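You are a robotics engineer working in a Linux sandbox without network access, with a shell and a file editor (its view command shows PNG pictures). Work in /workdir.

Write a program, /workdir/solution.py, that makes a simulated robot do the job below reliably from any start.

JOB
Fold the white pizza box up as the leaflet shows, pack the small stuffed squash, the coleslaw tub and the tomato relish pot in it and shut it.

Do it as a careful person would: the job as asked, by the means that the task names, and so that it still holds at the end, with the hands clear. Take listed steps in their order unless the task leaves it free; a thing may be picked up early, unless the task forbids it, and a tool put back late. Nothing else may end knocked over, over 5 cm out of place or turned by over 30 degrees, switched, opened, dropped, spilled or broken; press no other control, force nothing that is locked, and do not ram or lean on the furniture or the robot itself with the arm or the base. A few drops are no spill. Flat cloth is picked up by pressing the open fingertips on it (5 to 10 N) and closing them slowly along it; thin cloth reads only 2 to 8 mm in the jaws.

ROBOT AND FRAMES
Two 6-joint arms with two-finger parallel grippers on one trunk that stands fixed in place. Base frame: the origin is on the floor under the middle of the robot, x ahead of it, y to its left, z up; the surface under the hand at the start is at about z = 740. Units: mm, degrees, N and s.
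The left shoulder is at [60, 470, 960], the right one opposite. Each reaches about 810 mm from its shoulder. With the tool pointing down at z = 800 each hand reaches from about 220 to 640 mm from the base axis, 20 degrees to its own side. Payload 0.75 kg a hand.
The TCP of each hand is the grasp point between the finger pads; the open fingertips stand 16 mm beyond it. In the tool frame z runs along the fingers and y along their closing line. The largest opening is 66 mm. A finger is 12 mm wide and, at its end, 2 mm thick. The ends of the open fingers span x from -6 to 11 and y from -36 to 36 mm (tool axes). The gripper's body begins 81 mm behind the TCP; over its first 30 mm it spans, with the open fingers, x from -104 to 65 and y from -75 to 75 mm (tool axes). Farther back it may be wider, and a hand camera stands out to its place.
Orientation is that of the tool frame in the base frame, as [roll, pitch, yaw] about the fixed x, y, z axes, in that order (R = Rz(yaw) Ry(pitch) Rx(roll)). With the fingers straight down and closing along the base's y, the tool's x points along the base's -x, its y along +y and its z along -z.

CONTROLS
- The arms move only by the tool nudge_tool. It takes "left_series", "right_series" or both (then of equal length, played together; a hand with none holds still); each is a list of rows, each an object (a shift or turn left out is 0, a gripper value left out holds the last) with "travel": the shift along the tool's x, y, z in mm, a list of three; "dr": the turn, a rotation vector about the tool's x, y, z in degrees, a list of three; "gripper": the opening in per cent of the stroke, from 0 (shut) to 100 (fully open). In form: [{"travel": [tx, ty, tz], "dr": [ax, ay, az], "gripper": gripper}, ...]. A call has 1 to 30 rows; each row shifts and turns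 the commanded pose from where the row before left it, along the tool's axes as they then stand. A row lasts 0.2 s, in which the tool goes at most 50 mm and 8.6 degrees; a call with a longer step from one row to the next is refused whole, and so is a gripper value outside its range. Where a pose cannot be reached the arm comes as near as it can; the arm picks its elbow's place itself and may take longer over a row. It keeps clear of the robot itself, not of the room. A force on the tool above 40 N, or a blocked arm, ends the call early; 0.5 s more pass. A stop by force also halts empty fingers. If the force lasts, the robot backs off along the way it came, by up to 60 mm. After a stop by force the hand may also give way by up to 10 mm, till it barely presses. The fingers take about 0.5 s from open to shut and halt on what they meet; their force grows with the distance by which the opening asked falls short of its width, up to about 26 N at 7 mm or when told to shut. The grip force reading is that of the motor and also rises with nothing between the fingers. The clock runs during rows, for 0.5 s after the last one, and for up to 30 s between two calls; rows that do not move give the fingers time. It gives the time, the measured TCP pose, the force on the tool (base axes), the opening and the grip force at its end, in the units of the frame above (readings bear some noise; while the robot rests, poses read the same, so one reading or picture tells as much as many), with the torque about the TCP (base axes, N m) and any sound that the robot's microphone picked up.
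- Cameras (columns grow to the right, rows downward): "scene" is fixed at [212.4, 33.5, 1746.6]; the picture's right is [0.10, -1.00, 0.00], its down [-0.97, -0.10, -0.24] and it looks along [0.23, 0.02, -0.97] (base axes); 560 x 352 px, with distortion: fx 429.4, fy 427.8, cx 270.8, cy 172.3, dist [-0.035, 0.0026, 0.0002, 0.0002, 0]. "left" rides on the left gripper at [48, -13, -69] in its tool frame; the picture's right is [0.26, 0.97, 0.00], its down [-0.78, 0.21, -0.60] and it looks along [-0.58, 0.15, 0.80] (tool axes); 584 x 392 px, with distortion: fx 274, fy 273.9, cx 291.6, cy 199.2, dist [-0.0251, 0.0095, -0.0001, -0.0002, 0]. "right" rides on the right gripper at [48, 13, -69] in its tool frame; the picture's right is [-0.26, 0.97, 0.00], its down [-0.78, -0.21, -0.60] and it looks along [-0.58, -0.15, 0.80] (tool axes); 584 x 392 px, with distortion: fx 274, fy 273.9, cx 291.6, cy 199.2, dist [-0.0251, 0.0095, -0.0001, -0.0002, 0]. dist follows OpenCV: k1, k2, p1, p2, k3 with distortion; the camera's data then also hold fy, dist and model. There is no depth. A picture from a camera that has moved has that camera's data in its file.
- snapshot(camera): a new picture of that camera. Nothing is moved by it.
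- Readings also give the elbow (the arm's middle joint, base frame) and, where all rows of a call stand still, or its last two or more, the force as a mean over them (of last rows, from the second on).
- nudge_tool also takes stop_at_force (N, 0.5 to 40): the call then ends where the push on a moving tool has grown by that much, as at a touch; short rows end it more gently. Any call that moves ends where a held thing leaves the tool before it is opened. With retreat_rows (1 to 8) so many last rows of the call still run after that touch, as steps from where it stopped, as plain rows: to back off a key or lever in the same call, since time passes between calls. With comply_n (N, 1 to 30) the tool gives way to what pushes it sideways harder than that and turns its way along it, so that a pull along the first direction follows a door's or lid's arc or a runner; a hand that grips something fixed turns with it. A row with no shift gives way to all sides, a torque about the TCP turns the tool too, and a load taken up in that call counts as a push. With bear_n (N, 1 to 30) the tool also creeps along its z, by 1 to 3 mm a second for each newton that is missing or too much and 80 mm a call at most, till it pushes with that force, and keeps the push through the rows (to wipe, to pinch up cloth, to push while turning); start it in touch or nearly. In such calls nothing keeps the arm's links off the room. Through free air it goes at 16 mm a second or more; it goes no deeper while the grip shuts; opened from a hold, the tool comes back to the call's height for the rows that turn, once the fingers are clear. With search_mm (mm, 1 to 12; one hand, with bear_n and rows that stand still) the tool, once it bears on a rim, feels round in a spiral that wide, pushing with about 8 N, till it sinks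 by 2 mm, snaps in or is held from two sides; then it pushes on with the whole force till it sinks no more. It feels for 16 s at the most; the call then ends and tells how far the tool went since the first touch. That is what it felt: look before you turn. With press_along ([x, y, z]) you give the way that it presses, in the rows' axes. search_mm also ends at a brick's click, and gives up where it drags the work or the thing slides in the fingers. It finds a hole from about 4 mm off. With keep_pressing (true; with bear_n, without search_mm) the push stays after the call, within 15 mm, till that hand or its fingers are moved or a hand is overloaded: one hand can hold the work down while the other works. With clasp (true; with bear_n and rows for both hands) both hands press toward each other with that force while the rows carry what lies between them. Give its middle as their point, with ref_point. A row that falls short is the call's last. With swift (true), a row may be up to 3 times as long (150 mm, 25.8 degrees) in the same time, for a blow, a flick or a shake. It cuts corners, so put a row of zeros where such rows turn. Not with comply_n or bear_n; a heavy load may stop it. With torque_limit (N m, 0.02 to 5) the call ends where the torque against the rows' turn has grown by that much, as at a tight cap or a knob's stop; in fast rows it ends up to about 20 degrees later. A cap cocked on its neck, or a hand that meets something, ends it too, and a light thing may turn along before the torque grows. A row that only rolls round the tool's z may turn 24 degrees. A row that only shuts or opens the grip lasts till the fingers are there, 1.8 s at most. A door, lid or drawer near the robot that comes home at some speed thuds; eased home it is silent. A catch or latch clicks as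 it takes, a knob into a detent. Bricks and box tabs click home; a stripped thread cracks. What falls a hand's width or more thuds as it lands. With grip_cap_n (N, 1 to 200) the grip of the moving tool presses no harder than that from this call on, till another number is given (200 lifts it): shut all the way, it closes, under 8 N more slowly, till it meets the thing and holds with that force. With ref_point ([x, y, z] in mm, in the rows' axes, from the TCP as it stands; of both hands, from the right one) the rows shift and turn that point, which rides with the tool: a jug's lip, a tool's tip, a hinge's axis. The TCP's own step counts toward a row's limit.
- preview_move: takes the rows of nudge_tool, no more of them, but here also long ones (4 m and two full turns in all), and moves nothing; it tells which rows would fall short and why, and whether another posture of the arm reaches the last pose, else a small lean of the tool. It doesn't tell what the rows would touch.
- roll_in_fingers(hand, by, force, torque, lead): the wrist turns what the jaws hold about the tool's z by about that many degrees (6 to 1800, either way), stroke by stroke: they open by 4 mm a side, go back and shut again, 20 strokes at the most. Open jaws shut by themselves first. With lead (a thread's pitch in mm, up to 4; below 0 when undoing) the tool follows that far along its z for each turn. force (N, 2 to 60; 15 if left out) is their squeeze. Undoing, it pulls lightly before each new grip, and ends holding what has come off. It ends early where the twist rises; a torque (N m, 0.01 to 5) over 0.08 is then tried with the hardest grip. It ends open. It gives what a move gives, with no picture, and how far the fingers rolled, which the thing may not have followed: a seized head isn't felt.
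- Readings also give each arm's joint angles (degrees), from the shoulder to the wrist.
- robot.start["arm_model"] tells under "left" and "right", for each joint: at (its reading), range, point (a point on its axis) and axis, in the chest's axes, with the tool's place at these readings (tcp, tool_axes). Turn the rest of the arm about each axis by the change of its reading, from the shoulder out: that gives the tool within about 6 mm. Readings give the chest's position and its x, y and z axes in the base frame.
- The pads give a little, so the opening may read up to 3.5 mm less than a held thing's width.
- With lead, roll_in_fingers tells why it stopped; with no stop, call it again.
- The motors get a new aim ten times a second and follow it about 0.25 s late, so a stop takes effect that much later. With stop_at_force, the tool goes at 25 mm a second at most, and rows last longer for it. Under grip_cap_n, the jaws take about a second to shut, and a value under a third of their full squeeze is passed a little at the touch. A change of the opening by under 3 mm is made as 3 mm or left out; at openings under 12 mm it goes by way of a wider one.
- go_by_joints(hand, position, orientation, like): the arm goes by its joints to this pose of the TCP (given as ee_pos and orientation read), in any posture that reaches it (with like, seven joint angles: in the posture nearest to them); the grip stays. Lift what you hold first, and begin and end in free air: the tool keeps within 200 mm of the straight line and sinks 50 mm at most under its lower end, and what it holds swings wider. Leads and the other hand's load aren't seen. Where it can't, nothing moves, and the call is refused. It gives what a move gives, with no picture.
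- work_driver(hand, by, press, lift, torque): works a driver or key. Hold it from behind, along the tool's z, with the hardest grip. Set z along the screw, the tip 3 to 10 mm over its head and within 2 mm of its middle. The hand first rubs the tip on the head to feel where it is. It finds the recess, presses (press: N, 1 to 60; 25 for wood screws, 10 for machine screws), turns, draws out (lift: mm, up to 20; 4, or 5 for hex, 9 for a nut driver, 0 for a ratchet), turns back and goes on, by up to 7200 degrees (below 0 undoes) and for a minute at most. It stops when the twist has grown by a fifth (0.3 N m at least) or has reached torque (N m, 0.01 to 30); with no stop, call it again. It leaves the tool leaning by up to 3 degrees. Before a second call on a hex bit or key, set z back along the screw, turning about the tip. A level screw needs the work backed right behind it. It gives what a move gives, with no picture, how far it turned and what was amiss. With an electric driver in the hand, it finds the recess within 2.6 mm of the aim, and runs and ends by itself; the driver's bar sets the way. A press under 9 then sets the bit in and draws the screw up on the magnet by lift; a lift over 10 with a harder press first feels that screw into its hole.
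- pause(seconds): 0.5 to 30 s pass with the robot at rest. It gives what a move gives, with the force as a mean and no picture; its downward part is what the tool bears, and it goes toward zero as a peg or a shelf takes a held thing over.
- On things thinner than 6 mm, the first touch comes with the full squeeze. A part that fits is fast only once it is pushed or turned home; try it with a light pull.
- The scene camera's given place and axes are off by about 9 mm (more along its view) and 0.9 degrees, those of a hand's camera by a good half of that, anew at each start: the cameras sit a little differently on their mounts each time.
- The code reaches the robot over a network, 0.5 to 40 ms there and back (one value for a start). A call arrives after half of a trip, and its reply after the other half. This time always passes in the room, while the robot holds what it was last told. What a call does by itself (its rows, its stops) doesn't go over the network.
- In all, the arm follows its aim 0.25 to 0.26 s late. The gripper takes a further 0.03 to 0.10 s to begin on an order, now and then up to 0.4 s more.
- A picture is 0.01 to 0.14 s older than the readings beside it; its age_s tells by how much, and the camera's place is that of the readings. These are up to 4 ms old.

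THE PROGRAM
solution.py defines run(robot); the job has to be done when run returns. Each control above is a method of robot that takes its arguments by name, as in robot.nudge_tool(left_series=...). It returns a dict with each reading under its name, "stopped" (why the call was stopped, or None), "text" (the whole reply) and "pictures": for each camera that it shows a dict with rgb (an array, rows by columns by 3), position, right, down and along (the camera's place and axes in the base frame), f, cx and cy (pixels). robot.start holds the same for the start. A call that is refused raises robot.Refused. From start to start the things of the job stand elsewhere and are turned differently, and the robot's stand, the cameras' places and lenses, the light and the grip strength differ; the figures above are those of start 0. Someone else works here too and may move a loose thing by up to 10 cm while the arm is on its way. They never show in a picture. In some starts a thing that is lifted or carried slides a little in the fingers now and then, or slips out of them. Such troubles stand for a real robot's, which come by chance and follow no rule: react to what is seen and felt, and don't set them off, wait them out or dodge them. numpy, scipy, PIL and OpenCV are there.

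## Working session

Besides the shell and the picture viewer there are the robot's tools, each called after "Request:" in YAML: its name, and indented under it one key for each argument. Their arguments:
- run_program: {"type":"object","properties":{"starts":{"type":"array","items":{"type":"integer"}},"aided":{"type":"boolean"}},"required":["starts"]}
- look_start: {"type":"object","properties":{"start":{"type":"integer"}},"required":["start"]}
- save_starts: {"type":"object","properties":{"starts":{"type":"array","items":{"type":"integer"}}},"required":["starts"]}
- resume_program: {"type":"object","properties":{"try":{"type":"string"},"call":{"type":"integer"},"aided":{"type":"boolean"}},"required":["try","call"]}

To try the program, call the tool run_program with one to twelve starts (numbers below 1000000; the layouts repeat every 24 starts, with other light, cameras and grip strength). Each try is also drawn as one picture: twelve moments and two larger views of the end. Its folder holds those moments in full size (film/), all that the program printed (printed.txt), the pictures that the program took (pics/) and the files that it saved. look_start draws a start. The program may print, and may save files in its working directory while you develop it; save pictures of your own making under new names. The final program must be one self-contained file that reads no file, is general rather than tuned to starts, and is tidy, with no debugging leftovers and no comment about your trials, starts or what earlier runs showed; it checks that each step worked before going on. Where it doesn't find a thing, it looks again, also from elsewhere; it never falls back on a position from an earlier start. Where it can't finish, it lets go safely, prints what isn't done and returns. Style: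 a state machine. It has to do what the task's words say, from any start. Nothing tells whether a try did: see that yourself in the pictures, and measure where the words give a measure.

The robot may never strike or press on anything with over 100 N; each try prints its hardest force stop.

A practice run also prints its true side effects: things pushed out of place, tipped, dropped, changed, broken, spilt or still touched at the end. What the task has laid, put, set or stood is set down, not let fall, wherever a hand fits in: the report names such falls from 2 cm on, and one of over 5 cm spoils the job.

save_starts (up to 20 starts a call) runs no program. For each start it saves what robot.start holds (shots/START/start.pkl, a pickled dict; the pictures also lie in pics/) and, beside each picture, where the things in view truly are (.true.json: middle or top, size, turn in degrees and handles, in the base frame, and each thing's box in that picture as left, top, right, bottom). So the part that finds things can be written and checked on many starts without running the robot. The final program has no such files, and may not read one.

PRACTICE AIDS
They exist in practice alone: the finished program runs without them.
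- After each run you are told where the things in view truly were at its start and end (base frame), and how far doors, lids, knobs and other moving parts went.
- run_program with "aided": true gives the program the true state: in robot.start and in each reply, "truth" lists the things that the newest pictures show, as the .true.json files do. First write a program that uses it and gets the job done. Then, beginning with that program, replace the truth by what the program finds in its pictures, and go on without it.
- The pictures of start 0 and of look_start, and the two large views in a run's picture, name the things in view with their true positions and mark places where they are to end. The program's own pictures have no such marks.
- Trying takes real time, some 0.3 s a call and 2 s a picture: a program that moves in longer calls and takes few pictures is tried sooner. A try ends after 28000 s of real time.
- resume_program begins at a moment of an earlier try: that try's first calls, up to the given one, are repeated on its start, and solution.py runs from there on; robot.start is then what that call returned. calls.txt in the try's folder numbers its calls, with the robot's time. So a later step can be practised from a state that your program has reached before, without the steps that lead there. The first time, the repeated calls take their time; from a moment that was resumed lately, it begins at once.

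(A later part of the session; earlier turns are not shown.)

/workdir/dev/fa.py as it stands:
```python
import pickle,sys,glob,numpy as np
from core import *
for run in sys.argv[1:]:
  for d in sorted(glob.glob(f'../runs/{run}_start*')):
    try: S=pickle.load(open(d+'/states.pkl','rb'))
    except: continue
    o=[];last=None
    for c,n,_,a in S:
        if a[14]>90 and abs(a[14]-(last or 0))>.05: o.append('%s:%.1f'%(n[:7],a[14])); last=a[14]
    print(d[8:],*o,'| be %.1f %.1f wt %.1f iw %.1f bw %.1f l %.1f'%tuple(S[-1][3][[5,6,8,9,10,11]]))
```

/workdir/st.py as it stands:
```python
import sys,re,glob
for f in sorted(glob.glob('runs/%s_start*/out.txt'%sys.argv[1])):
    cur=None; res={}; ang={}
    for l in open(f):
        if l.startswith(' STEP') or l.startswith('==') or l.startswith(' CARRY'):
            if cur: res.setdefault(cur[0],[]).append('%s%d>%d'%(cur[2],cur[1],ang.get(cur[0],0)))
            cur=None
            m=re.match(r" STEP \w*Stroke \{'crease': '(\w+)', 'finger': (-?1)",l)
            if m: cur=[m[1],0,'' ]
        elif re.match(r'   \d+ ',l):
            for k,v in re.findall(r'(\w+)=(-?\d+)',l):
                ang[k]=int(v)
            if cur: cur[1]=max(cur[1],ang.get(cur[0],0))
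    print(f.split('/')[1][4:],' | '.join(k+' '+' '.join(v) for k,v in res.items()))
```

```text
truly, at the start (base frame, mm): white pizza box middle [396.0, -75.0, 741.0], turned 169.0 degrees; small stuffed squash middle [540.0, 224.0, 768.0], turned -95.0 degrees; white pizza box inside top [396.0, -76.0, 743.0], turned 169.0 degrees; coleslaw tub middle [420.0, 234.0, 769.0], turned -95.0 degrees; tomato relish pot middle [343.0, 241.0, 765.0], turned -95.0 degrees; white pizza box right side middle [273.0, -50.0, 741.0], turned to 0.0 degrees (shut 90.0, open 0.0); white pizza box front wall middle [418.0, 35.0, 741.0], turned to -0.0 degrees (shut 90.0, open 0.0); white pizza box right front ear middle [294.0, 60.0, 741.0], turned to -0.0 degrees (shut 90.0, open 0.0); white pizza box wall top middle [423.0, 62.0, 741.0], turned to -0.0 degrees (shut 90.0, open 0.0); white pizza box back wall middle [375.0, -184.0, 741.0], turned to -0.0 degrees (shut 90.0, open 0.0); white pizza box right back ear middle [251.0, -159.0, 741.0], turned to 0.0 degrees (shut 90.0, open 0.0); white pizza box inner wall middle [429.0, 89.0, 741.0], turned to -0.0 degrees (shut 90.0, open 0.0); white pizza box left side middle [520.0, -99.0, 741.0], turned to 0.0 degrees (shut 90.0, open 0.0); white pizza box left front ear middle [542.0, 11.0, 741.0], turned to -0.0 degrees (shut 90.0, open 0.0); white pizza box left back ear middle [499.0, -207.0, 741.0], turned to 0.0 degrees (shut 90.0, open 0.0); white pizza box lid middle [354.0, -288.0, 741.0], turned to -0.0 degrees (shut 90.0, open 0.0)
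truly, at the end (base frame, mm): white pizza box middle [396.0, -115.0, 741.0], turned 125.0 degrees; small stuffed squash middle [372.0, -78.0, 761.0], turned -54.0 degrees; white pizza box inside top [395.0, -116.0, 743.0], turned 125.0 degrees; coleslaw tub middle [445.0, -129.0, 762.0], turned 89.0 degrees; tomato relish pot middle [391.0, -172.0, 758.0], turned 146.0 degrees; white pizza box left back ear middle [373.0, -222.0, 765.0], turned to 95.0 degrees (shut 90.0, open 0.0); checked napkin middle [603.0, -705.0, 760.0], its own corners [[695.0, -662.0, 741.0], [656.0, -754.0, 741.0], [617.0, -821.0, 756.0], [504.0, -583.0, 741.0]], 30% lying open; cherry cheese board middle [465.0, 230.0, 745.0], turned -95.0 degrees; white pizza box left side middle [455.0, -198.0, 766.0], turned to 91.2 degrees (shut 90.0, open 0.0); white pizza box back wall middle [326.0, -165.0, 766.0], turned to 89.9 degrees (shut 90.0, open 0.0)
truly, parts that move: white pizza box right side turns from 90 (shut) to 0 (open) degrees: 0 at the start, 0 to 139.9 on the way, 90.9 at the end; white pizza box front wall turns from 90 (shut) to 0 (open) degrees: -0 at the start, -0.3 to 90.7 on the way, 89.4 at the end; white pizza box right front ear turns from 90 (shut) to 0 (open) degrees: -0 at the start, -11.1 to 126.6 on the way, 89.6 at the end; white pizza box wall top turns from 90 (shut) to 0 (open) degrees: -0 at the start, -0.1 to 137.2 on the way, 84.5 at the end; white pizza box back wall turns from 90 (shut) to 0 (open) degrees: -0 at the start, -1 to 90.7 on the way, 89.9 at the end; white pizza box right back ear turns from 90 (shut) to 0 (open) degrees: 0 at the start, -11.1 to 164.9 on the way, 93.8 at the end; white pizza box inner wall turns from 90 (shut) to 0 (open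) degrees: -0 at the start, -2.8 to 104 on the way, 94.6 at the end; white pizza box left side turns from 90 (shut) to 0 (open) degrees: 0 at the start, 0 to 145.2 on the way, 91.2 at the end

start 2: the program ran to its end; ended at 1033 s after 640 calls; force stops 0; side effects: none; picture: runs/101_start2/film.png
truly, at the start (base frame, mm): white pizza box middle [384.0, -87.0, 741.0], turned 176.0 degrees; small stuffed squash middle [542.0, 233.0, 768.0], turned -89.0 degrees; white pizza box inside top [383.0, -88.0, 743.0], turned 176.0 degrees; coleslaw tub middle [422.0, 231.0, 769.0], turned -89.0 degrees; tomato relish pot middle [345.0, 229.0, 765.0], turned -89.0 degrees; cherry cheese board middle [467.0, 231.0, 745.0], turned -89.0 degrees; white pizza box right side middle [258.0, -78.0, 741.0], turned to 0.0 degrees (shut 90.0, open 0.0); white pizza box inner wall middle [395.0, 80.0, 741.0], turned to -0.0 degrees (shut 90.0, open 0.0); white pizza box front wall middle [391.0, 24.0, 741.0], turned to -0.0 degrees (shut 90.0, open 0.0); white pizza box wall top middle [393.0, 52.0, 741.0], turned to -0.0 degrees (shut 90.0, open 0.0); white pizza box back wall middle [376.0, -198.0, 741.0], turned to -0.0 degrees (shut 90.0, open 0.0); white pizza box right front ear middle [266.0, 34.0, 741.0], turned to -0.0 degrees (shut 90.0, open 0.0); white pizza box right back ear middle [250.0, -188.0, 741.0], turned to 0.0 degrees (shut 90.0, open 0.0); white pizza box left side middle [509.0, -95.0, 741.0], turned to 0.0 degrees (shut 90.0, open 0.0); white pizza box left front ear middle [517.0, 17.0, 741.0], turned to -0.0 degrees (shut 90.0, open 0.0); white pizza box left back ear middle [502.0, -206.0, 741.0], turned to 0.0 degrees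 (shut 90.0, open 0.0)
truly, at the end (base frame, mm): white pizza box middle [393.0, -147.0, 741.0], turned 119.0 degrees; small stuffed squash middle [370.0, -110.0, 761.0], turned -60.0 degrees; white pizza box inside top [392.0, -148.0, 743.0], turned 119.0 degrees; coleslaw tub middle [437.0, -167.0, 762.0], turned 168.0 degrees; tomato relish pot middle [378.0, -200.0, 758.0], turned 125.0 degrees; white pizza box left back ear middle [360.0, -251.0, 766.0], turned to 97.2 degrees (shut 90.0, open 0.0); checked napkin middle [603.0, -704.0, 760.0], its own corners [[695.0, -662.0, 741.0], [656.0, -754.0, 741.0], [617.0, -821.0, 756.0], [504.0, -583.0, 741.0]], 30% lying open; white pizza box left side middle [443.0, -235.0, 766.0], turned to 90.6 degrees (shut 90.0, open 0.0); cherry cheese board middle [467.0, 231.0, 745.0], turned -89.0 degrees; white pizza box back wall middle [318.0, -190.0, 766.0], turned to 89.3 degrees (shut 90.0, open 0.0)
truly, parts that move: white pizza box right side turns from 90 (shut) to 0 (open) degrees: 0 at the start, 0 to 148.1 on the way, 89.8 at the end; white pizza box inner wall turns from 90 (shut) to 0 (open) degrees: -0 at the start, -2.6 to 103.8 on the way, 95.5 at the end; white pizza box front wall turns from 90 (shut) to 0 (open) degrees: -0 at the start, -0.2 to 90.5 on the way, 89.5 at the end; white pizza box wall top turns from 90 (shut) to 0 (open) degrees: -0 at the start, -0.1 to 144.3 on the way, 83.6 at the end; white pizza box back wall turns from 90 (shut) to 0 (open) degrees: -0 at the start, -1.3 to 90.8 on the way, 89.3 at the end; white pizza box right front ear turns from 90 (shut) to 0 (open) degrees: -0 at the start, -27.8 to 124.7 on the way, 89.6 at the end; white pizza box right back ear turns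 from 90 (shut) to 0 (open) degrees: 0 at the start, -27.9 to 172 on the way, 97.9 at the end; white pizza box left side turns from 90 (shut) to 0 (open) degrees: 0 at the start, 0 to 148.2 on the way, 90.6 at the end

start 5: the program ran to its end; ended at 1022 s after 650 calls; force stops 2, the hardest at 40 N; side effects: none; picture: runs/101_start5/film.png
truly, at the start (base frame, mm): white pizza box middle [357.0, -168.0, 741.0], turned -178.0 degrees; small stuffed squash middle [456.0, 114.0, 768.0], turned -104.0 degrees; white pizza box inside top [357.0, -170.0, 743.0], turned -178.0 degrees; coleslaw tub middle [340.0, 142.0, 769.0], turned -104.0 degrees; tomato relish pot middle [265.0, 160.0, 765.0], turned -104.0 degrees; cherry cheese board middle [384.0, 131.0, 745.0], turned -104.0 degrees; white pizza box inner wall middle [351.0, -2.0, 741.0], turned to -0.0 degrees (shut 90.0, open 0.0); white pizza box front wall middle [353.0, -57.0, 741.0], turned to -0.0 degrees (shut 90.0, open 0.0); white pizza box wall top middle [352.0, -29.0, 741.0], turned to -0.0 degrees (shut 90.0, open 0.0); white pizza box right side middle [231.0, -173.0, 741.0], turned to 0.0 degrees (shut 90.0, open 0.0); white pizza box right front ear middle [227.0, -61.0, 741.0], turned to -0.0 degrees (shut 90.0, open 0.0); white pizza box left side middle [483.0, -164.0, 741.0], turned to 0.0 degrees (shut 90.0, open 0.0); white pizza box left front ear middle [479.0, -51.0, 741.0], turned to -0.0 degrees (shut 90.0, open 0.0); white pizza box back wall middle [361.0, -280.0, 741.0], turned to -0.0 degrees (shut 90.0, open 0.0); white pizza box right back ear middle [235.0, -284.0, 741.0], turned to 0.0 degrees (shut 90.0, open 0.0); white pizza box left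 back ear middle [487.0, -274.0, 741.0], turned to 0.0 degrees (shut 90.0, open 0.0)
truly, at the end (base frame, mm): white pizza box middle [375.0, -165.0, 741.0], turned 122.0 degrees; small stuffed squash middle [344.0, -134.0, 761.0], turned 122.0 degrees; white pizza box inside top [373.0, -165.0, 743.0], turned 122.0 degrees; coleslaw tub middle [422.0, -188.0, 762.0], turned 111.0 degrees; tomato relish pot middle [362.0, -222.0, 758.0], turned 75.0 degrees; white pizza box left back ear middle [345.0, -270.0, 766.0], turned to 95.5 degrees (shut 90.0, open 0.0); white pizza box left lid wing middle [424.0, -249.0, 771.0], turned to 87.7 degrees (shut 90.0, open 0.0); white pizza box left side middle [428.0, -251.0, 766.0], turned to 89.3 degrees (shut 90.0, open 0.0); checked napkin middle [503.0, -805.0, 760.0], its own corners [[595.0, -762.0, 741.0], [556.0, -854.0, 741.0], [517.0, -921.0, 756.0], [404.0, -683.0, 741.0]], 30% lying open; white pizza box back wall middle [301.0, -210.0, 766.0], turned to 89.8 degrees (shut 90.0, open 0.0); white pizza box lid middle [370.0, -167.0, 790.0], turned to 90.9 degrees (shut 90.0, open 0.0)
truly, parts that move: white pizza box inner wall turns from 90 (shut) to 0 (open) degrees: -0 at the start, -2.3 to 109.1 on the way, 93.7 at the end; white pizza box front wall turns from 90 (shut) to 0 (open) degrees: -0 at the start, -0.2 to 90.5 on the way, 89.4 at the end; white pizza box wall top turns from 90 (shut) to 0 (open) degrees: -0 at the start, -0.1 to 152.2 on the way, 85.4 at the end; white pizza box right side turns from 90 (shut) to 0 (open) degrees: 0 at the start, 0 to 146.3 on the way, 91.1 at the end; white pizza box right front ear turns from 90 (shut) to 0 (open) degrees: -0 at the start, -23.5 to 125.2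 on the way, 89.6 at the end; white pizza box left side turns from 90 (shut) to 0 (open) degrees: 0 at the start, 0 to 148.1 on the way, 89.3 at the end; white pizza box left front ear turns from 90 (shut) to 0 (open) degrees: -0 at the start, -27.8 to 124.6 on the way, 89.6 at the end; white pizza box back wall turns from 90 (shut) to 0 (open) degrees: -0 at the start, -1.3 to 90.7 on the way, 89.8 at the end

start 14: the program ran to its end; ended at 1060 s after 654 calls; force stops 1, the hardest at 40 N; side effects: none; picture: runs/101_start14/film.png
truly, at the start (base frame, mm): white pizza box middle [392.0, -203.0, 741.0], turned 169.0 degrees; small stuffed squash middle [360.0, 106.0, 768.0], turned 83.0 degrees; white pizza box inside top [391.0, -204.0, 743.0], turned 169.0 degrees; coleslaw tub middle [479.0, 91.0, 769.0], turned 83.0 degrees; tomato relish pot middle [555.0, 81.0, 765.0], turned 83.0 degrees; cherry cheese board middle [434.0, 96.0, 745.0], turned 83.0 degrees; white pizza box right side middle [268.0, -179.0, 741.0], turned to 0.0 degrees (shut 90.0, open 0.0); white pizza box back wall middle [371.0, -312.0, 741.0], turned to -0.0 degrees (shut 90.0, open 0.0); white pizza box inner wall middle [423.0, -39.0, 741.0], turned to -0.0 degrees (shut 90.0, open 0.0); white pizza box right front ear middle [289.0, -69.0, 741.0], turned to -0.0 degrees (shut 90.0, open 0.0); white pizza box front wall middle [413.0, -93.0, 741.0], turned to -0.0 degrees (shut 90.0, open 0.0); white pizza box right back ear middle [247.0, -288.0, 741.0], turned to 0.0 degrees (shut 90.0, open 0.0); white pizza box wall top middle [418.0, -66.0, 741.0], turned to -0.0 degrees (shut 90.0, open 0.0); white pizza box left side middle [516.0, -226.0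, 741.0], turned to 0.0 degrees (shut 90.0, open 0.0); white pizza box left back ear middle [494.0, -335.0, 741.0], turned to 0.0 degrees (shut 90.0, open 0.0); white pizza box left front ear middle [537.0, -116.0, 741.0], turned to -0.0 degrees (shut 90.0, open 0.0)
truly, at the end (base frame, mm): white pizza box middle [376.0, -154.0, 741.0], turned 120.0 degrees; small stuffed squash middle [352.0, -116.0, 761.0], turned 119.0 degrees; white pizza box inside top [374.0, -154.0, 743.0], turned 120.0 degrees; coleslaw tub middle [418.0, -176.0, 762.0], turned 96.0 degrees; tomato relish pot middle [360.0, -210.0, 758.0], turned 31.0 degrees; white pizza box left back ear middle [343.0, -259.0, 766.0], turned to 92.9 degrees (shut 90.0, open 0.0); white pizza box left side middle [427.0, -241.0, 766.0], turned to 89.4 degrees (shut 90.0, open 0.0); white pizza box back wall middle [301.0, -197.0, 766.0], turned to 90.1 degrees (shut 90.0, open 0.0); pizza box leaflet middle [682.0, -355.0, 873.0], turned -101.0 degrees; white pizza box lid middle [372.0, -156.0, 788.0], turned to 91.4 degrees (shut 90.0, open 0.0)
truly, parts that move: white pizza box right side turns from 90 (shut) to 0 (open) degrees: 0 at the start, 0 to 149 on the way, 91.1 at the end; white pizza box back wall turns from 90 (shut) to 0 (open) degrees: -0 at the start, -1.6 to 90.6 on the way, 90.1 at the end; white pizza box inner wall turns from 90 (shut) to 0 (open) degrees: -0 at the start, -2.1 to 101.5 on the way, 95.9 at the end; white pizza box right front ear turns from 90 (shut) to 0 (open) degrees: -0 at the start, -30.5 to 124.6 on the way, 89.6 at the end; white pizza box front wall turns from 90 (shut) to 0 (open) degrees: -0 at the start, -0.2 to 90.5 on the way, 89.5 at the end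; white pizza box right back ear turns from 90 (shut) to 0 (open) degrees: 0 at the start, -31 to 162.6 on the way, 92.4 at the end; white pizza box wall top turns from 90 (shut) to 0 (open) degrees: -0 at the start, -0.1 to 137.4 on the way, 83.2 at the end; white pizza box left side turns from 90 (shut) to 0 (open) degrees: 0 at the start, 0 to 146.3 on the way, 89.4 at the end

start 4: the program ran to its end; ended at 2423 s after 1226 calls; force stops 3, the hardest at 40 N; side effects: none; picture: runs/101_start4/film.png
truly, at the start (base frame, mm): white pizza box middle [427.0, -85.0, 741.0], turned 163.0 degrees; small stuffed squash middle [495.0, 248.0, 768.0], turned -71.0 degrees; white pizza box inside top [426.0, -87.0, 743.0], turned 163.0 degrees; coleslaw tub middle [381.0, 209.0, 769.0], turned -71.0 degrees; tomato relish pot middle [308.0, 185.0, 765.0], turned -71.0 degrees; white pizza box right side middle [307.0, -47.0, 741.0], turned to 0.0 degrees (shut 90.0, open 0.0); white pizza box right back ear middle [274.0, -153.0, 741.0], turned to 0.0 degrees (shut 90.0, open 0.0); white pizza box back wall middle [394.0, -191.0, 741.0], turned to -0.0 degrees (shut 90.0, open 0.0); white pizza box right front ear middle [340.0, 60.0, 741.0], turned to -0.0 degrees (shut 90.0, open 0.0); white pizza box front wall middle [460.0, 21.0, 741.0], turned to -0.0 degrees (shut 90.0, open 0.0); white pizza box wall top middle [469.0, 48.0, 741.0], turned to -0.0 degrees (shut 90.0, open 0.0); white pizza box right lid wing middle [250.0, -261.0, 741.0], turned to 0.0 degrees (shut 90.0, open 0.0); white pizza box lid middle [362.0, -292.0, 741.0], turned to 0.0 degrees (shut 90.0, open 0.0); white pizza box left side middle [547.0, -123.0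, 741.0], turned to 0.0 degrees (shut 90.0, open 0.0); white pizza box inner wall middle [477.0, 74.0, 741.0], turned to -0.0 degrees (shut 90.0, open 0.0); white pizza box left back ear middle [514.0, -228.0, 741.0], turned to 0.0 degrees (shut 90.0, open 0.0)
truly, at the end (base frame, mm): white pizza box middle [386.0, -29.0, 741.0], turned -138.0 degrees; small stuffed squash middle [359.0, -63.0, 761.0], turned -137.0 degrees; white pizza box inside top [387.0, -31.0, 743.0], turned -138.0 degrees; coleslaw tub middle [399.0, 20.0, 762.0], turned -137.0 degrees; tomato relish pot middle [441.0, -27.0, 758.0], turned -148.0 degrees; white pizza box lid flap middle [486.0, -140.0, 934.0], turned to 102.5 degrees (shut 90.0, open 0.0); white pizza box right lid wing middle [394.0, -203.0, 862.0], turned to 41.6 degrees (shut 90.0, open 0.0); white pizza box lid middle [484.0, -137.0, 855.0], turned to 26.5 degrees (shut 90.0, open 0.0); white pizza box right side middle [310.0, -99.0, 766.0], turned to 85.8 degrees (shut 90.0, open 0.0); white pizza box right front ear middle [278.0, -20.0, 768.0], turned to 96.6 degrees (shut 90.0, open 0.0); white pizza box right back ear middle [383.0, -140.0, 768.0], turned to 97.3 degrees (shut 90.0, open 0.0); white pizza box inner wall middle [314.0, 50.0, 763.0], turned to 74.2 degrees (shut 90.0, open 0.0); white pizza box back wall middle [456.0, -106.0, 759.0], turned to 46.1 degrees (shut 90.0, open 0.0); white pizza box left lid wing middle [559.0, -54.0, 862.0], turned to 41.9 degrees (shut 90.0, open 0.0); white pizza box wall top middle [298.0, 68.0, 761.0], turned to 88.1 degrees (shut 90.0, open 0.0); white pizza box front wall middle [312.0, 52.0, 749.0], turned to 18.7 degrees (shut 90.0, open 0.0)
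truly, parts that move: white pizza box right side turns from 90 (shut) to 0 (open) degrees: 0 at the start, 0 to 148.2 on the way, 85.8 at the end; white pizza box right back ear turns from 90 (shut) to 0 (open) degrees: 0 at the start, -28.3 to 170.4 on the way, 97.3 at the end; white pizza box back wall turns from 90 (shut) to 0 (open) degrees: -0 at the start, -1.4 to 89.1 on the way, 46.1 at the end; white pizza box right front ear turns from 90 (shut) to 0 (open) degrees: -0 at the start, -27.9 to 106.1 on the way, 96.6 at the end; white pizza box front wall turns from 90 (shut) to 0 (open) degrees: -0 at the start, -0.2 to 90.4 on the way, 18.7 at the end; white pizza box wall top turns from 90 (shut) to 0 (open) degrees: -0 at the start, -0.1 to 137.9 on the way, 88.1 at the end; white pizza box right lid wing turns from 90 (shut) to 0 (open) degrees: 0 at the start, 0 to 92.6 on the way, 41.6 at the end; white pizza box lid turns from 90 (shut) to 0 (open) degrees: 0 at the start, -2.9 to 52.9 on the way, 26.5 at the end

start 11: the program ran to its end; ended at 1153 s after 693 calls; force stops 0; side effects: none; picture: runs/101_start11/film.png
truly, at the start (base frame, mm): white pizza box middle [427.0, -154.0, 741.0], turned 176.0 degrees; small stuffed squash middle [672.0, 142.0, 768.0], turned -87.0 degrees; white pizza box inside top [426.0, -156.0, 743.0], turned 176.0 degrees; coleslaw tub middle [552.0, 136.0, 769.0], turned -87.0 degrees; tomato relish pot middle [475.0, 132.0, 765.0], turned -87.0 degrees; white pizza box back wall middle [418.0, -265.0, 741.0], turned to -0.0 degrees (shut 90.0, open 0.0); white pizza box right side middle [301.0, -145.0, 741.0], turned to 0.0 degrees (shut 90.0, open 0.0); white pizza box right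 back ear middle [293.0, -255.0, 741.0], turned to 0.0 degrees (shut 90.0, open 0.0); white pizza box inner wall middle [439.0, 12.0, 741.0], turned to -0.0 degrees (shut 90.0, open 0.0); white pizza box lid middle [410.0, -371.0, 741.0], turned to 0.0 degrees (shut 90.0, open 0.0); white pizza box front wall middle [435.0, -43.0, 741.0], turned to -0.0 degrees (shut 90.0, open 0.0); white pizza box right lid wing middle [294.0, -365.0, 741.0], turned to 0.0 degrees (shut 90.0, open 0.0); white pizza box right front ear middle [309.0, -33.0, 741.0], turned to -0.0 degrees (shut 90.0, open 0.0); white pizza box left side middle [552.0, -164.0, 741.0], turned to 0.0 degrees (shut 90.0, open 0.0); white pizza box left back ear middle [544.0, -274.0, 741.0], turned to 0.0 degrees (shut 90.0, open 0.0); white pizza box wall top middle [437.0, -15.0, 741.0], turned to -0.0 degrees (shut 90.0, open 0.0)
truly, at the end (base frame, mm): white pizza box middle [407.0, -109.0, 741.0], turned 128.0 degrees; small stuffed squash middle [373.0, -83.0, 761.0], turned 128.0 degrees; white pizza box inside top [406.0, -111.0, 743.0], turned 128.0 degrees; coleslaw tub middle [452.0, -127.0, 762.0], turned 166.0 degrees; tomato relish pot middle [401.0, -166.0, 758.0], turned 145.0 degrees; white pizza box left back ear middle [389.0, -217.0, 765.0], turned to 97.4 degrees (shut 90.0, open 0.0)
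truly, parts that move: white pizza box back wall turns from 90 (shut) to 0 (open) degrees: -0 at the start, -1.7 to 90.8 on the way, 90.5 at the end; white pizza box right side turns from 90 (shut) to 0 (open) degrees: 0 at the start, 0 to 146.9 on the way, 90.6 at the end; white pizza box right back ear turns from 90 (shut) to 0 (open) degrees: 0 at the start, -25.5 to 172 on the way, 97.9 at the end; white pizza box inner wall turns from 90 (shut) to 0 (open) degrees: -0 at the start, -2.4 to 109.6 on the way, 95.2 at the end; white pizza box lid turns from 90 (shut) to 0 (open) degrees: 0 at the start, -0.6 to 92.2 on the way, 92.2 at the end; white pizza box front wall turns from 90 (shut) to 0 (open) degrees: -0 at the start, -0.2 to 90.5 on the way, 89.5 at the end; white pizza box right lid wing turns from 90 (shut) to 0 (open) degrees: 0 at the start, 0 to 94.5 on the way, 87.9 at the end; white pizza box right front ear turns from 90 (shut) to 0 (open) degrees: -0 at the start, -25.1 to 123.7 on the way, 89.6 at the end
```

```bash
cd /workdir; python3 st.py 101 | cut -c1-260; cd dev; python3 fa.py 101 | cut -c1-200; python3 fs.py 101 | grep FAIL | cut -c1-150; cd ..; grep PRINT runs/101_start*/out.txt | cut -c10-130 | uniq -c
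```

```text
start11 fs 38>17 77>37 136>74 141>87 | ns 38>16 75>36 134>73 141>88 | wt 37>14 54>23 60>26 89>41 140>76 | fw 37>15 63>29 87>49 86>51 | fl 49>21 125>67 172>102 | fwg 48>19 91>51 | nw 47>20 89>51
start13 ns 38>14 71>35 134>73 141>87 | fs 36>16 74>35 135>72 141>87 | wt 41>16 57>26 87>34 136>76 | fw 38>16 64>30 90>50 | fl 50>20 82>42 136>72 172>102 | fwg 48>21 87>49 | nw 45>20 88>48
start14 fs 28>15 79>37 136>73 142>86 | ns 39>15 75>36 139>74 144>88 | wt 40>16 54>25 76>36 137>76 | fw 37>16 58>30 86>48 | fl 48>19 126>68 172>102 | fwg 35>20 87>46 | nw 44>19 92>52
start2 fs 37>17 83>37 135>73 144>88 | ns 39>18 76>37 136>72 142>88 | wt 38>14 57>26 91>44 144>80 | fw 39>15 68>28 86>48 | fl 50>20 126>67 172>102 | fwg 50>21 87>46 | nw 51>21 95>51
start20 fs 28>14 72>34 132>72 142>86 | ns 37>13 70>33 134>72 142>86 | wt 25>8 43>16 53>23 77>36 118>68 | fw 0>0 28>12 63>29 86>49 87>51 | nw 42>18 88>50 | fwg 47>19 86>49 | fl 47>20 128>68 172>102
start22 fs 27>15 66>30 131>69 142>86 | ns 0>0 38>16 67>32 129>69 140>86 | wt 40>15 53>24 72>35 132>74 | fw 38>14 65>28 88>50 | fl 18>2 48>20 110>57 172>102 | nw 49>21 92>50 | fwg 50>21 85>48
start23 fs 38>15 74>35 136>75 144>88 | ns 37>14 65>30 136>72 142>87 | wt 39>15 53>24 84>41 138>78 | fw 36>15 49>21 49>21 51>23 74>41 90>51 87>51 | fl 43>18 123>67 172>102 | nw 45>19 91>49 | fwg 0>0 0>0 0>0 0>0 18>9 70>39 93>54
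start27 fs 36>15 67>32 133>71 142>86 | ns 37>15 73>34 132>71 139>83 | wt 38>13 54>25 87>41 137>77 | fw 40>16 60>27 89>51 84>51 | fwg 0>0 16>1 25>11 82>47 | nw 50>20 93>52 | fl 45>20 125>66 172>102
start4 ns 40>15 76>35 136>71 143>88 | fs 37>17 79>38 136>72 142>87 | wt 41>15 52>23 68>33 136>77 | fw 41>16 68>30 83>45 85>47 | fl 51>21 124>66 172>102 | fwg 50>20 96>53 | nw 48>19 92>51
start5 fs 28>14 75>37 139>73 144>88 | ns 27>14 72>34 134>73 141>87 | wt 40>16 62>27 96>49 152>80 | fw 36>15 59>27 84>47 | fl 48>21 126>66 172>102 | nw 46>20 89>50 | fwg 47>20 75>42 94>54
start50 fs 38>17 77>36 136>74 143>87 | ns 38>17 66>35 130>70 142>88 | wt 0>0 44>17 59>28 134>74 | fw 37>14 52>31 86>49 | fl 50>21 86>45 130>70 172>102 | fwg 49>20 92>53 | nw 46>18 92>51
start8 fs 38>18 73>35 140>74 144>87 | ns 39>14 67>32 107>54 137>75 143>88 | wt 0>0 43>16 59>26 91>46 145>80 | fw 37>16 69>31 84>47 | fl 50>20 123>64 172>102 | nw 51>21 92>53 | fwg 51>22 93>54
101_start11 bend_fl:102.2 bend_fl:102.1 raise_l:102.7 pack:102.6 tuck_li:102.0 press_l:101.9 | be 97.9 97.4 wt 83.9 iw 95.2 bw 90.5 l 92.2
101_start13 bend_fl:102.2 bend_fl:102.1 raise_l:102.8 pack:102.7 tuck_li:102.1 press_l:101.9 | be 94.6 94.5 wt 85.2 iw 93.9 bw 90.1 l 90.3
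101_start14 bend_fl:102.2 bend_fl:102.1 raise_l:102.8 pack:102.7 tuck_li:102.1 press_l:101.9 | be 92.4 92.9 wt 83.2 iw 95.9 bw 90.1 l 91.4
101_start2 bend_fl:102.3 bend_fl:102.2 raise_l:102.8 pack:102.7 tuck_li:102.1 press_l:102.0 | be 97.9 97.2 wt 83.6 iw 95.5 bw 89.3 l 91.2
101_start20 bend_fl:102.2 raise_l:102.7 tuck_li:102.0 press_l:101.9 | be 94.9 93.6 wt 91.1 iw 88.1 bw 90.5 l 90.4
101_start22 bend_fl:102.2 bend_fl:102.1 raise_l:102.6 pack:102.5 tuck_li:102.4 tuck_li:102.0 tuck_li:101.9 tuck_li:142.1 tuck_li:142.3 tuck_li:142.2 tuck_li:144.7 tuck_li:150.6 tuck_li:159.4 tuck_li:1
101_start23 bend_fl:102.3 bend_fl:102.2 bend_fl:102.1 raise_l:102.8 tuck_li:102.1 press_l:102.0 | be 95.9 94.3 wt 84.8 iw 94.3 bw 90.6 l 92.1
101_start27 bend_fl:101.9 raise_l:102.4 pack:102.3 tuck_li:101.7 press_l:101.6 | be 93.8 95.0 wt 84.5 iw 94.6 bw 89.9 l 92.5
101_start4 bend_fl:102.2 bend_fl:102.1 raise_l:102.6 pack:102.5 | be 97.3 98.0 wt 88.1 iw 74.2 bw 46.1 l 26.5
101_start5 bend_fl:102.3 bend_fl:102.2 bend_fl:102.1 raise_l:102.8 tuck_li:102.1 press_l:102.0 | be 96.8 95.8 wt 85.4 iw 93.7 bw 89.8 l 90.9
101_start50 bend_fl:102.2 bend_fl:102.1 bend_fl:102.0 raise_l:102.7 tuck_li:102.0 press_l:101.9 | be 95.5 96.4 wt 83.2 iw 95.9 bw 89.7 l 91.1
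101_start8 bend_fl:102.2 bend_fl:102.1 raise_l:102.7 | be 98.3 95.7 wt 87.3 iw 91.9 bw 46.5 l 30.6
101/20 fw f+1 lev -3.5 Fr 19 13 25 land do -1.0 di 0.7 pinch do -0.9 di 0.4 op 54.7 5 -> 0 q5 54 q3 86 rest - FAIL
101/23 fwg f-1 lev -1.9 Fr 22 14 24 land do 0.6 di -0.3 pinch do 0.4 di -0.3 op 62.4 11 -> 0 q5 49 q3 96 rest - FAIL
101/23 fwg f-1 lev -1.6 Fr 24 14 25 land do 0.4 di -0.1 pinch do 0.1 di -0.2 op 63.0 11 -> 0 q5 50 q3 95 rest - FAIL
101/23 fwg f-1 lev -1.8 Fr 21 14 21 land do 0.9 di 0.1 pinch do 0.4 di -0.0 op 61.1 14 -> 0 q5 48 q3 99 rest - FAIL
101/23 fwg f-1 lev -2.0 Fr 21 15 23 land do 0.3 di 0.1 pinch do 0.0 di -0.3 op 61.1 12 -> 0 q5 47 q3 102 rest - FAIL
101/27 fwg f-1 lev -2.4 Fr 18 12 21 land do -0.3 di 0.4 pinch do -0.4 di -0.1 op 62.0 10 -> 0 q5 63 q3 70 rest - FAIL
101/50 wt f+1 lev -1.9 Fr 20 15 24 land do -0.1 di -0.4 pinch do -0.2 di -0.3 op 64.2 7 -> 0 q5 62 q3 67 rest - FAIL
101/8 wt f+1 lev -1.5 Fr 23 13 25 land do 0.2 di -0.2 pinch do 0.2 di -0.4 op 64.7 6 -> 0 q5 59 q3 74 rest - FAIL
      1 start11/out.txt:PRINT The box is folded, packed and shut.
      1 start13/out.txt:PRINT The box is folded, packed and shut.
      1 start14/out.txt:PRINT The box is folded, packed and shut.
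      1 start2/out.txt:PRINT The box is folded, packed and shut.
      1 start20/out.txt:PRINT raise front: the card did not come up
      1 start20/out.txt:PRINT The box is folded, packed and shut.
      1 start22/out.txt:PRINT raise sides: a move fell short
      1 start22/out.txt:PRINT bend flaps: the card did not come up
      1 start22/out.txt:PRINT pack: the squash is not quite where it was
      3 start22/out.txt:PRINT tuck lid: the lid would not come down
      8 start22/out.txt:PRINT tuck lid: the right hand met something
      1 start22/out.txt:PRINT Not done: the job got no further than 'tuck lid'.
      1 start23/out.txt:PRINT raise front: the card did not come up
      3 start23/out.txt:PRINT bend flaps: the card did not come up
      1 start23/out.txt:PRINT The box is folded, packed and shut.
      1 start27/out.txt:PRINT bend flaps: the card did not come up
      1 start27/out.txt:PRINT The box is folded, packed and shut.
      3 start4/out.txt:PRINT tuck lid: the box was not where it had been
      7 start4/out.txt:PRINT tuck lid: there is no room to work at the box
      1 start5/out.txt:PRINT The box is folded, packed and shut.
      1 start50/out.txt:PRINT crease roll: the card did not come up
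      1 start50/out.txt:PRINT The box is folded, packed and shut.
      1 start8/out.txt:PRINT crease roll: the card did not come up
      1 start8/out.txt:PRINT pack: the relish pot is out of reach
      1 start8/out.txt:PRINT pack: some of the food is not to be seen
      1 start8/out.txt:PRINT pack: the relish pot is out of reach
      1 start8/out.txt:PRINT pack: some of the food is not to be seen
      1 start8/out.txt:PRINT pack: the relish pot is out of reach
      1 start8/out.txt:PRINT pack: some of the food is not to be seen
      1 start8/out.txt:PRINT pack: the relish pot is out of reach
      1 start8/out.txt:PRINT pack: some of the food is not to be seen
      1 start8/out.txt:PRINT pack: the relish pot is out of reach
      1 start8/out.txt:PRINT pack: some of the food is not to be seen
      1 start8/out.txt:PRINT Not done: the job got no further than 'pack'.
```

View /workdir/runs/101_start22/film.png

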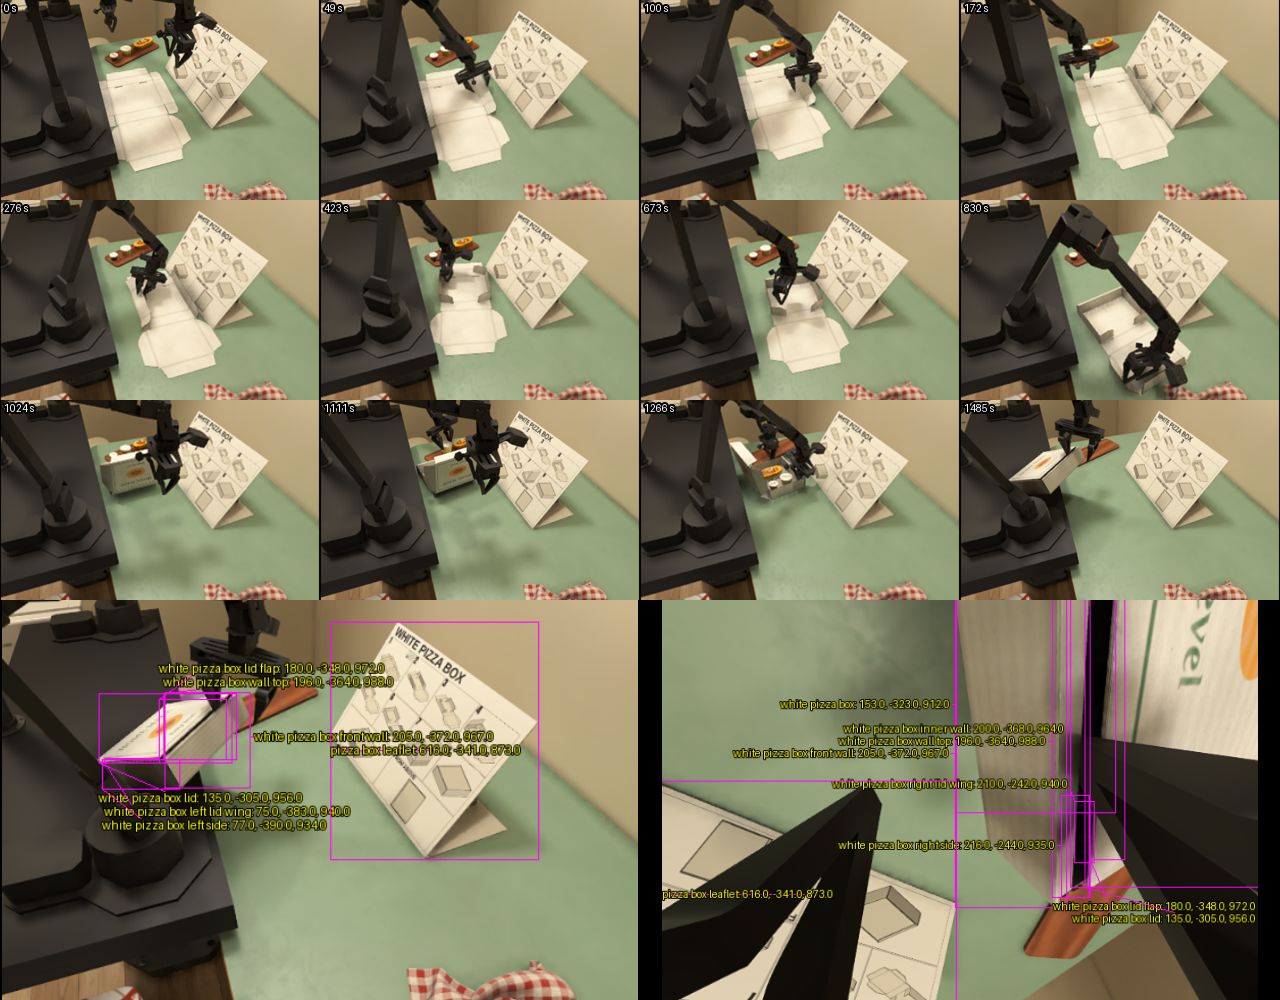

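```bash
cd /workdir; grep -n "^==\|PRINT\|STEP\|CARRY\|STOP\|NOSTEP" runs/101_start22/out.txt | awk -F: '$1>0' | sed -n '/== raise_lid/,$p' | cut -c1-210 | head -70
```

```text
655:== raise_lid call 584 t 900 cpu 40 angles ns=89 fs=89 nfe=89 ffe=89 nbe=95 fbe=96 fw=90 wt=82 iw=95 nw=50 fwg=46 fl=103
656: CARRY Slide [-55.0 83.6 28.0] [338.5 -427.2] 16 -> [302.5 -167.2] 6
667: STEP RaiseLid {'wing': 1, 'finger': 1} margin 32 at [308.4 -168.3] 5 cpu 1.6
705:== raise_lid call 637 t 1018 cpu 50 angles ns=89 fs=88 nfe=89 ffe=89 nbe=96 fbe=97 fw=87 wt=83 iw=96 bw=51 l=31 nw=38 fwg=39 fl=103
706:== pack call 637 t 1018 cpu 50 angles ns=89 fs=88 nfe=89 ffe=89 nbe=96 fbe=97 fw=87 wt=83 iw=96 bw=51 l=31 nw=38 fwg=39 fl=103
720: CARRY Slide [-55.0 83.6 28.0] [308.9 -155.9] 5 -> [308.9 -135.9] 15
729: CARRY Slide [-55.0 83.6 28.0] [309.8 -141.3] 13 -> [297.8 -141.3] 13
738: STEP Pack {'pick': Grip(side=-1, heading=np.float64(-44.86987538542397), tilt=38, roll=0), 'place': Grip(side=-1, heading=-70, tilt=38, roll=0)} margin 11 at [301.9 -142.3] 13 cpu 10.2
751:== pack call 677 t 1101 cpu 64 angles ns=89 fs=87 nfe=89 ffe=89 nbe=95 fbe=97 fw=88 wt=83 iw=96 bw=51 l=31 nw=38 fwg=39 fl=103
752: STEP Pack {'pick': Grip(side=-1, heading=np.float64(-36.29464952439252), tilt=21, roll=0), 'place': Grip(side=-1, heading=-90, tilt=21, roll=0)} margin 37 at [301.9 -142.3] 13 cpu 0.0
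766:== pack call 690 t 1119 cpu 65 angles ns=89 fs=87 nfe=89 ffe=89 nbe=95 fbe=97 fw=88 wt=83 iw=96 bw=51 l=31 nw=38 fwg=39 fl=103
768: CARRY Slide [-55.0 83.6 28.0] [301.9 -142.3] 13 -> [349.9 -162.3] 13
778: STEP Pack {'pick': Grip(side=1, heading=np.float64(42.5), tilt=27, roll=0), 'place': Grip(side=1, heading=-90, tilt=27, roll=0)} margin 41 at [351.3 -164.3] 12 cpu 1.8
781:PRINT pack: the squash is not quite where it was
783:== pack call 705 t 1152 cpu 67 angles ns=88 fs=87 nfe=89 ffe=89 nbe=95 fbe=97 fw=87 wt=83 iw=96 bw=51 l=31 nw=38 fwg=39 fl=103
784: CARRY Slide [-55.0 83.6 28.0] [351.3 -164.3] 12 -> [327.3 -144.3] 12
793: STEP Pack {'pick': Grip(side=-1, heading=np.float64(23.5), tilt=27, roll=0), 'place': Grip(side=-1, heading=-90, tilt=27, roll=0)} margin 28 at [329.7 -147.3] 12 cpu 1.3
808:== pack call 729 t 1197 cpu 71 angles ns=88 fs=87 nfe=90 ffe=89 nbe=95 fbe=97 fw=87 wt=83 iw=96 bw=51 l=31 nw=38 fwg=39 fl=103
813:== tuck_lid call 731 t 1202 cpu 71 angles ns=88 fs=87 nfe=90 ffe=89 nbe=95 fbe=97 fw=87 wt=83 iw=96 bw=51 l=31 nw=38 fwg=39 fl=103
814: CARRY Slide [-55.0 83.6 28.0] [329.7 -147.3] 12 -> [341.7 -187.3] -78
824: CARRY Slide [-55.0 83.6 28.0] [343.8 -194.2] -77 -> [331.8 -194.2] -77
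833: STEP Clasp {} margin 23 at [335.6 -193.3] -76 cpu 2.8
859:  STOP stopped in row 2 (right hand): the force on the tool passed its limit at 47 N (the readings are from after the
861:PRINT tuck lid: the lid would not come down
864:== tuck_lid call 777 t 1272 cpu 77 angles ns=88 fs=89 nfe=90 ffe=89 nbe=95 fbe=97 fw=90 wt=82 iw=96 bw=60 l=45 nw=38 fwg=32 fl=102
866: CARRY Slide [-55.0 83.6 28.0] [336.5 -194.0] -76 -> [324.5 -194.0] -76
877: STEP Clasp {} margin 29 at [326.4 -192.3] -77 cpu 1.4
905:  STOP stopped in row 2 (right hand): the force on the tool passed its limit at 41 N (the readings are from after the
907:PRINT tuck lid: the lid would not come down
910:== tuck_lid call 818 t 1331 cpu 80 angles ns=90 fs=89 nfe=90 ffe=90 nbe=95 fbe=96 fw=90 wt=82 iw=96 bw=60 l=45 nw=49 fwg=32 fl=102
911: STEP Clasp {} margin 29 at [324.8 -192.6] -77 cpu 0.0
947:  STOP stopped in row 2 (right hand): the force on the tool passed its limit at 47 N (the readings are from after the
949:PRINT tuck lid: the lid would not come down
952:== tuck_lid call 856 t 1401 cpu 92 angles ns=91 fs=89 nfe=90 ffe=90 nbe=95 fbe=96 fw=90 wt=82 iw=96 bw=60 l=45 nw=50 fwg=32 fl=102
954: CARRY Slide [-55.0 83.6 28.0] [327.1 -173.1] -75 -> [327.1 -193.1] -75
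970: CARRY Slide [-55.0 83.6 28.0] [323.0 -191.2] -76 -> [311.0 -211.2] -76
988:  STOP stopped in row 11 (right hand): the force on the tool passed its limit at 52 N (the readings are from after th
990:PRINT tuck lid: the right hand met something
991:== tuck_lid call 890 t 1465 cpu 106 angles ns=91 fs=89 nfe=89 ffe=89 nbe=95 fbe=96 fw=94 wt=85 iw=100 bw=64 l=41 nw=50 fwg=32 fl=102
992: STEP Clasp {} margin 33 at [311.0 -211.2] -76 cpu 0.0
993:  STOP stopped in row 5 (right hand): the force on the tool passed its limit at 47 N (the readings are from after the
995:PRINT tuck lid: the right hand met something
996:== tuck_lid call 891 t 1467 cpu 106 angles ns=91 fs=89 nfe=89 ffe=89 nbe=95 fbe=96 fw=94 wt=85 iw=100 bw=64 l=41 nw=50 fwg=32 fl=102
997: STEP Clasp {} margin 33 at [311.0 -211.2] -76 cpu 0.0
998:  STOP stopped in row 5 (right hand): the force on the tool passed its limit at 50 N (the readings are from after the
1000:PRINT tuck lid: the right hand met something
1001:== tuck_lid call 892 t 1468 cpu 106 angles ns=91 fs=89 nfe=89 ffe=89 nbe=95 fbe=96 fw=94 wt=85 iw=100 bw=64 l=41 nw=50 fwg=32 fl=102
1002: STEP Clasp {} margin 33 at [311.0 -211.2] -76 cpu 0.0
1003:  STOP stopped in row 5 (right hand): the force on the tool passed its limit at 58 N (the readings are from after the
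1005:PRINT tuck lid: the right hand met something
1006:== tuck_lid call 893 t 1469 cpu 106 angles ns=91 fs=89 nfe=89 ffe=89 nbe=95 fbe=96 fw=94 wt=85 iw=100 bw=64 l=41 nw=50 fwg=32 fl=102
1007: STEP Clasp {} margin 33 at [311.0 -211.2] -76 cpu 0.0
1008:  STOP stopped in row 5 (right hand): the force on the tool passed its limit at 54 N (the readings are from after the
1010:PRINT tuck lid: the right hand met something
1011:== tuck_lid call 894 t 1471 cpu 106 angles ns=91 fs=89 nfe=89 ffe=89 nbe=95 fbe=96 fw=94 wt=85 iw=100 bw=64 l=41 nw=50 fwg=32 fl=102
1012: STEP Clasp {} margin 33 at [311.0 -211.2] -76 cpu 0.0
1013:  STOP stopped in row 11 (right hand): the force on the tool passed its limit at 40 N (the readings are from after th
1015:PRINT tuck lid: the right hand met something
1016:== tuck_lid call 895 t 1474 cpu 106 angles ns=91 fs=89 nfe=89 ffe=89 nbe=95 fbe=96 fw=94 wt=85 iw=100 bw=64 l=41 nw=50 fwg=32 fl=102
1017: STEP Clasp {} margin 33 at [311.0 -211.2] -76 cpu 0.0
1020:  STOP stopped in row 13 (right hand): the arm was blocked (upper arm on something outside); the commanded pose is no
1022:PRINT tuck lid: the right hand met something
1023:== tuck_lid call 898 t 1479 cpu 107 angles ns=91 fs=89 nfe=89 ffe=89 nbe=95 fbe=96 fw=94 wt=85 iw=100 bw=64 l=41 nw=50 fwg=32 fl=102
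1024: STEP Clasp {} margin 33 at [311.0 -211.2] -76 cpu 0.0
1027:  STOP stopped in row 12 (right hand): the arm was blocked (hand on something outside); the commanded pose is now the
1029:PRINT tuck lid: the right hand met something
1030:PRINT Not done: the job got no further than 'tuck lid'.
```

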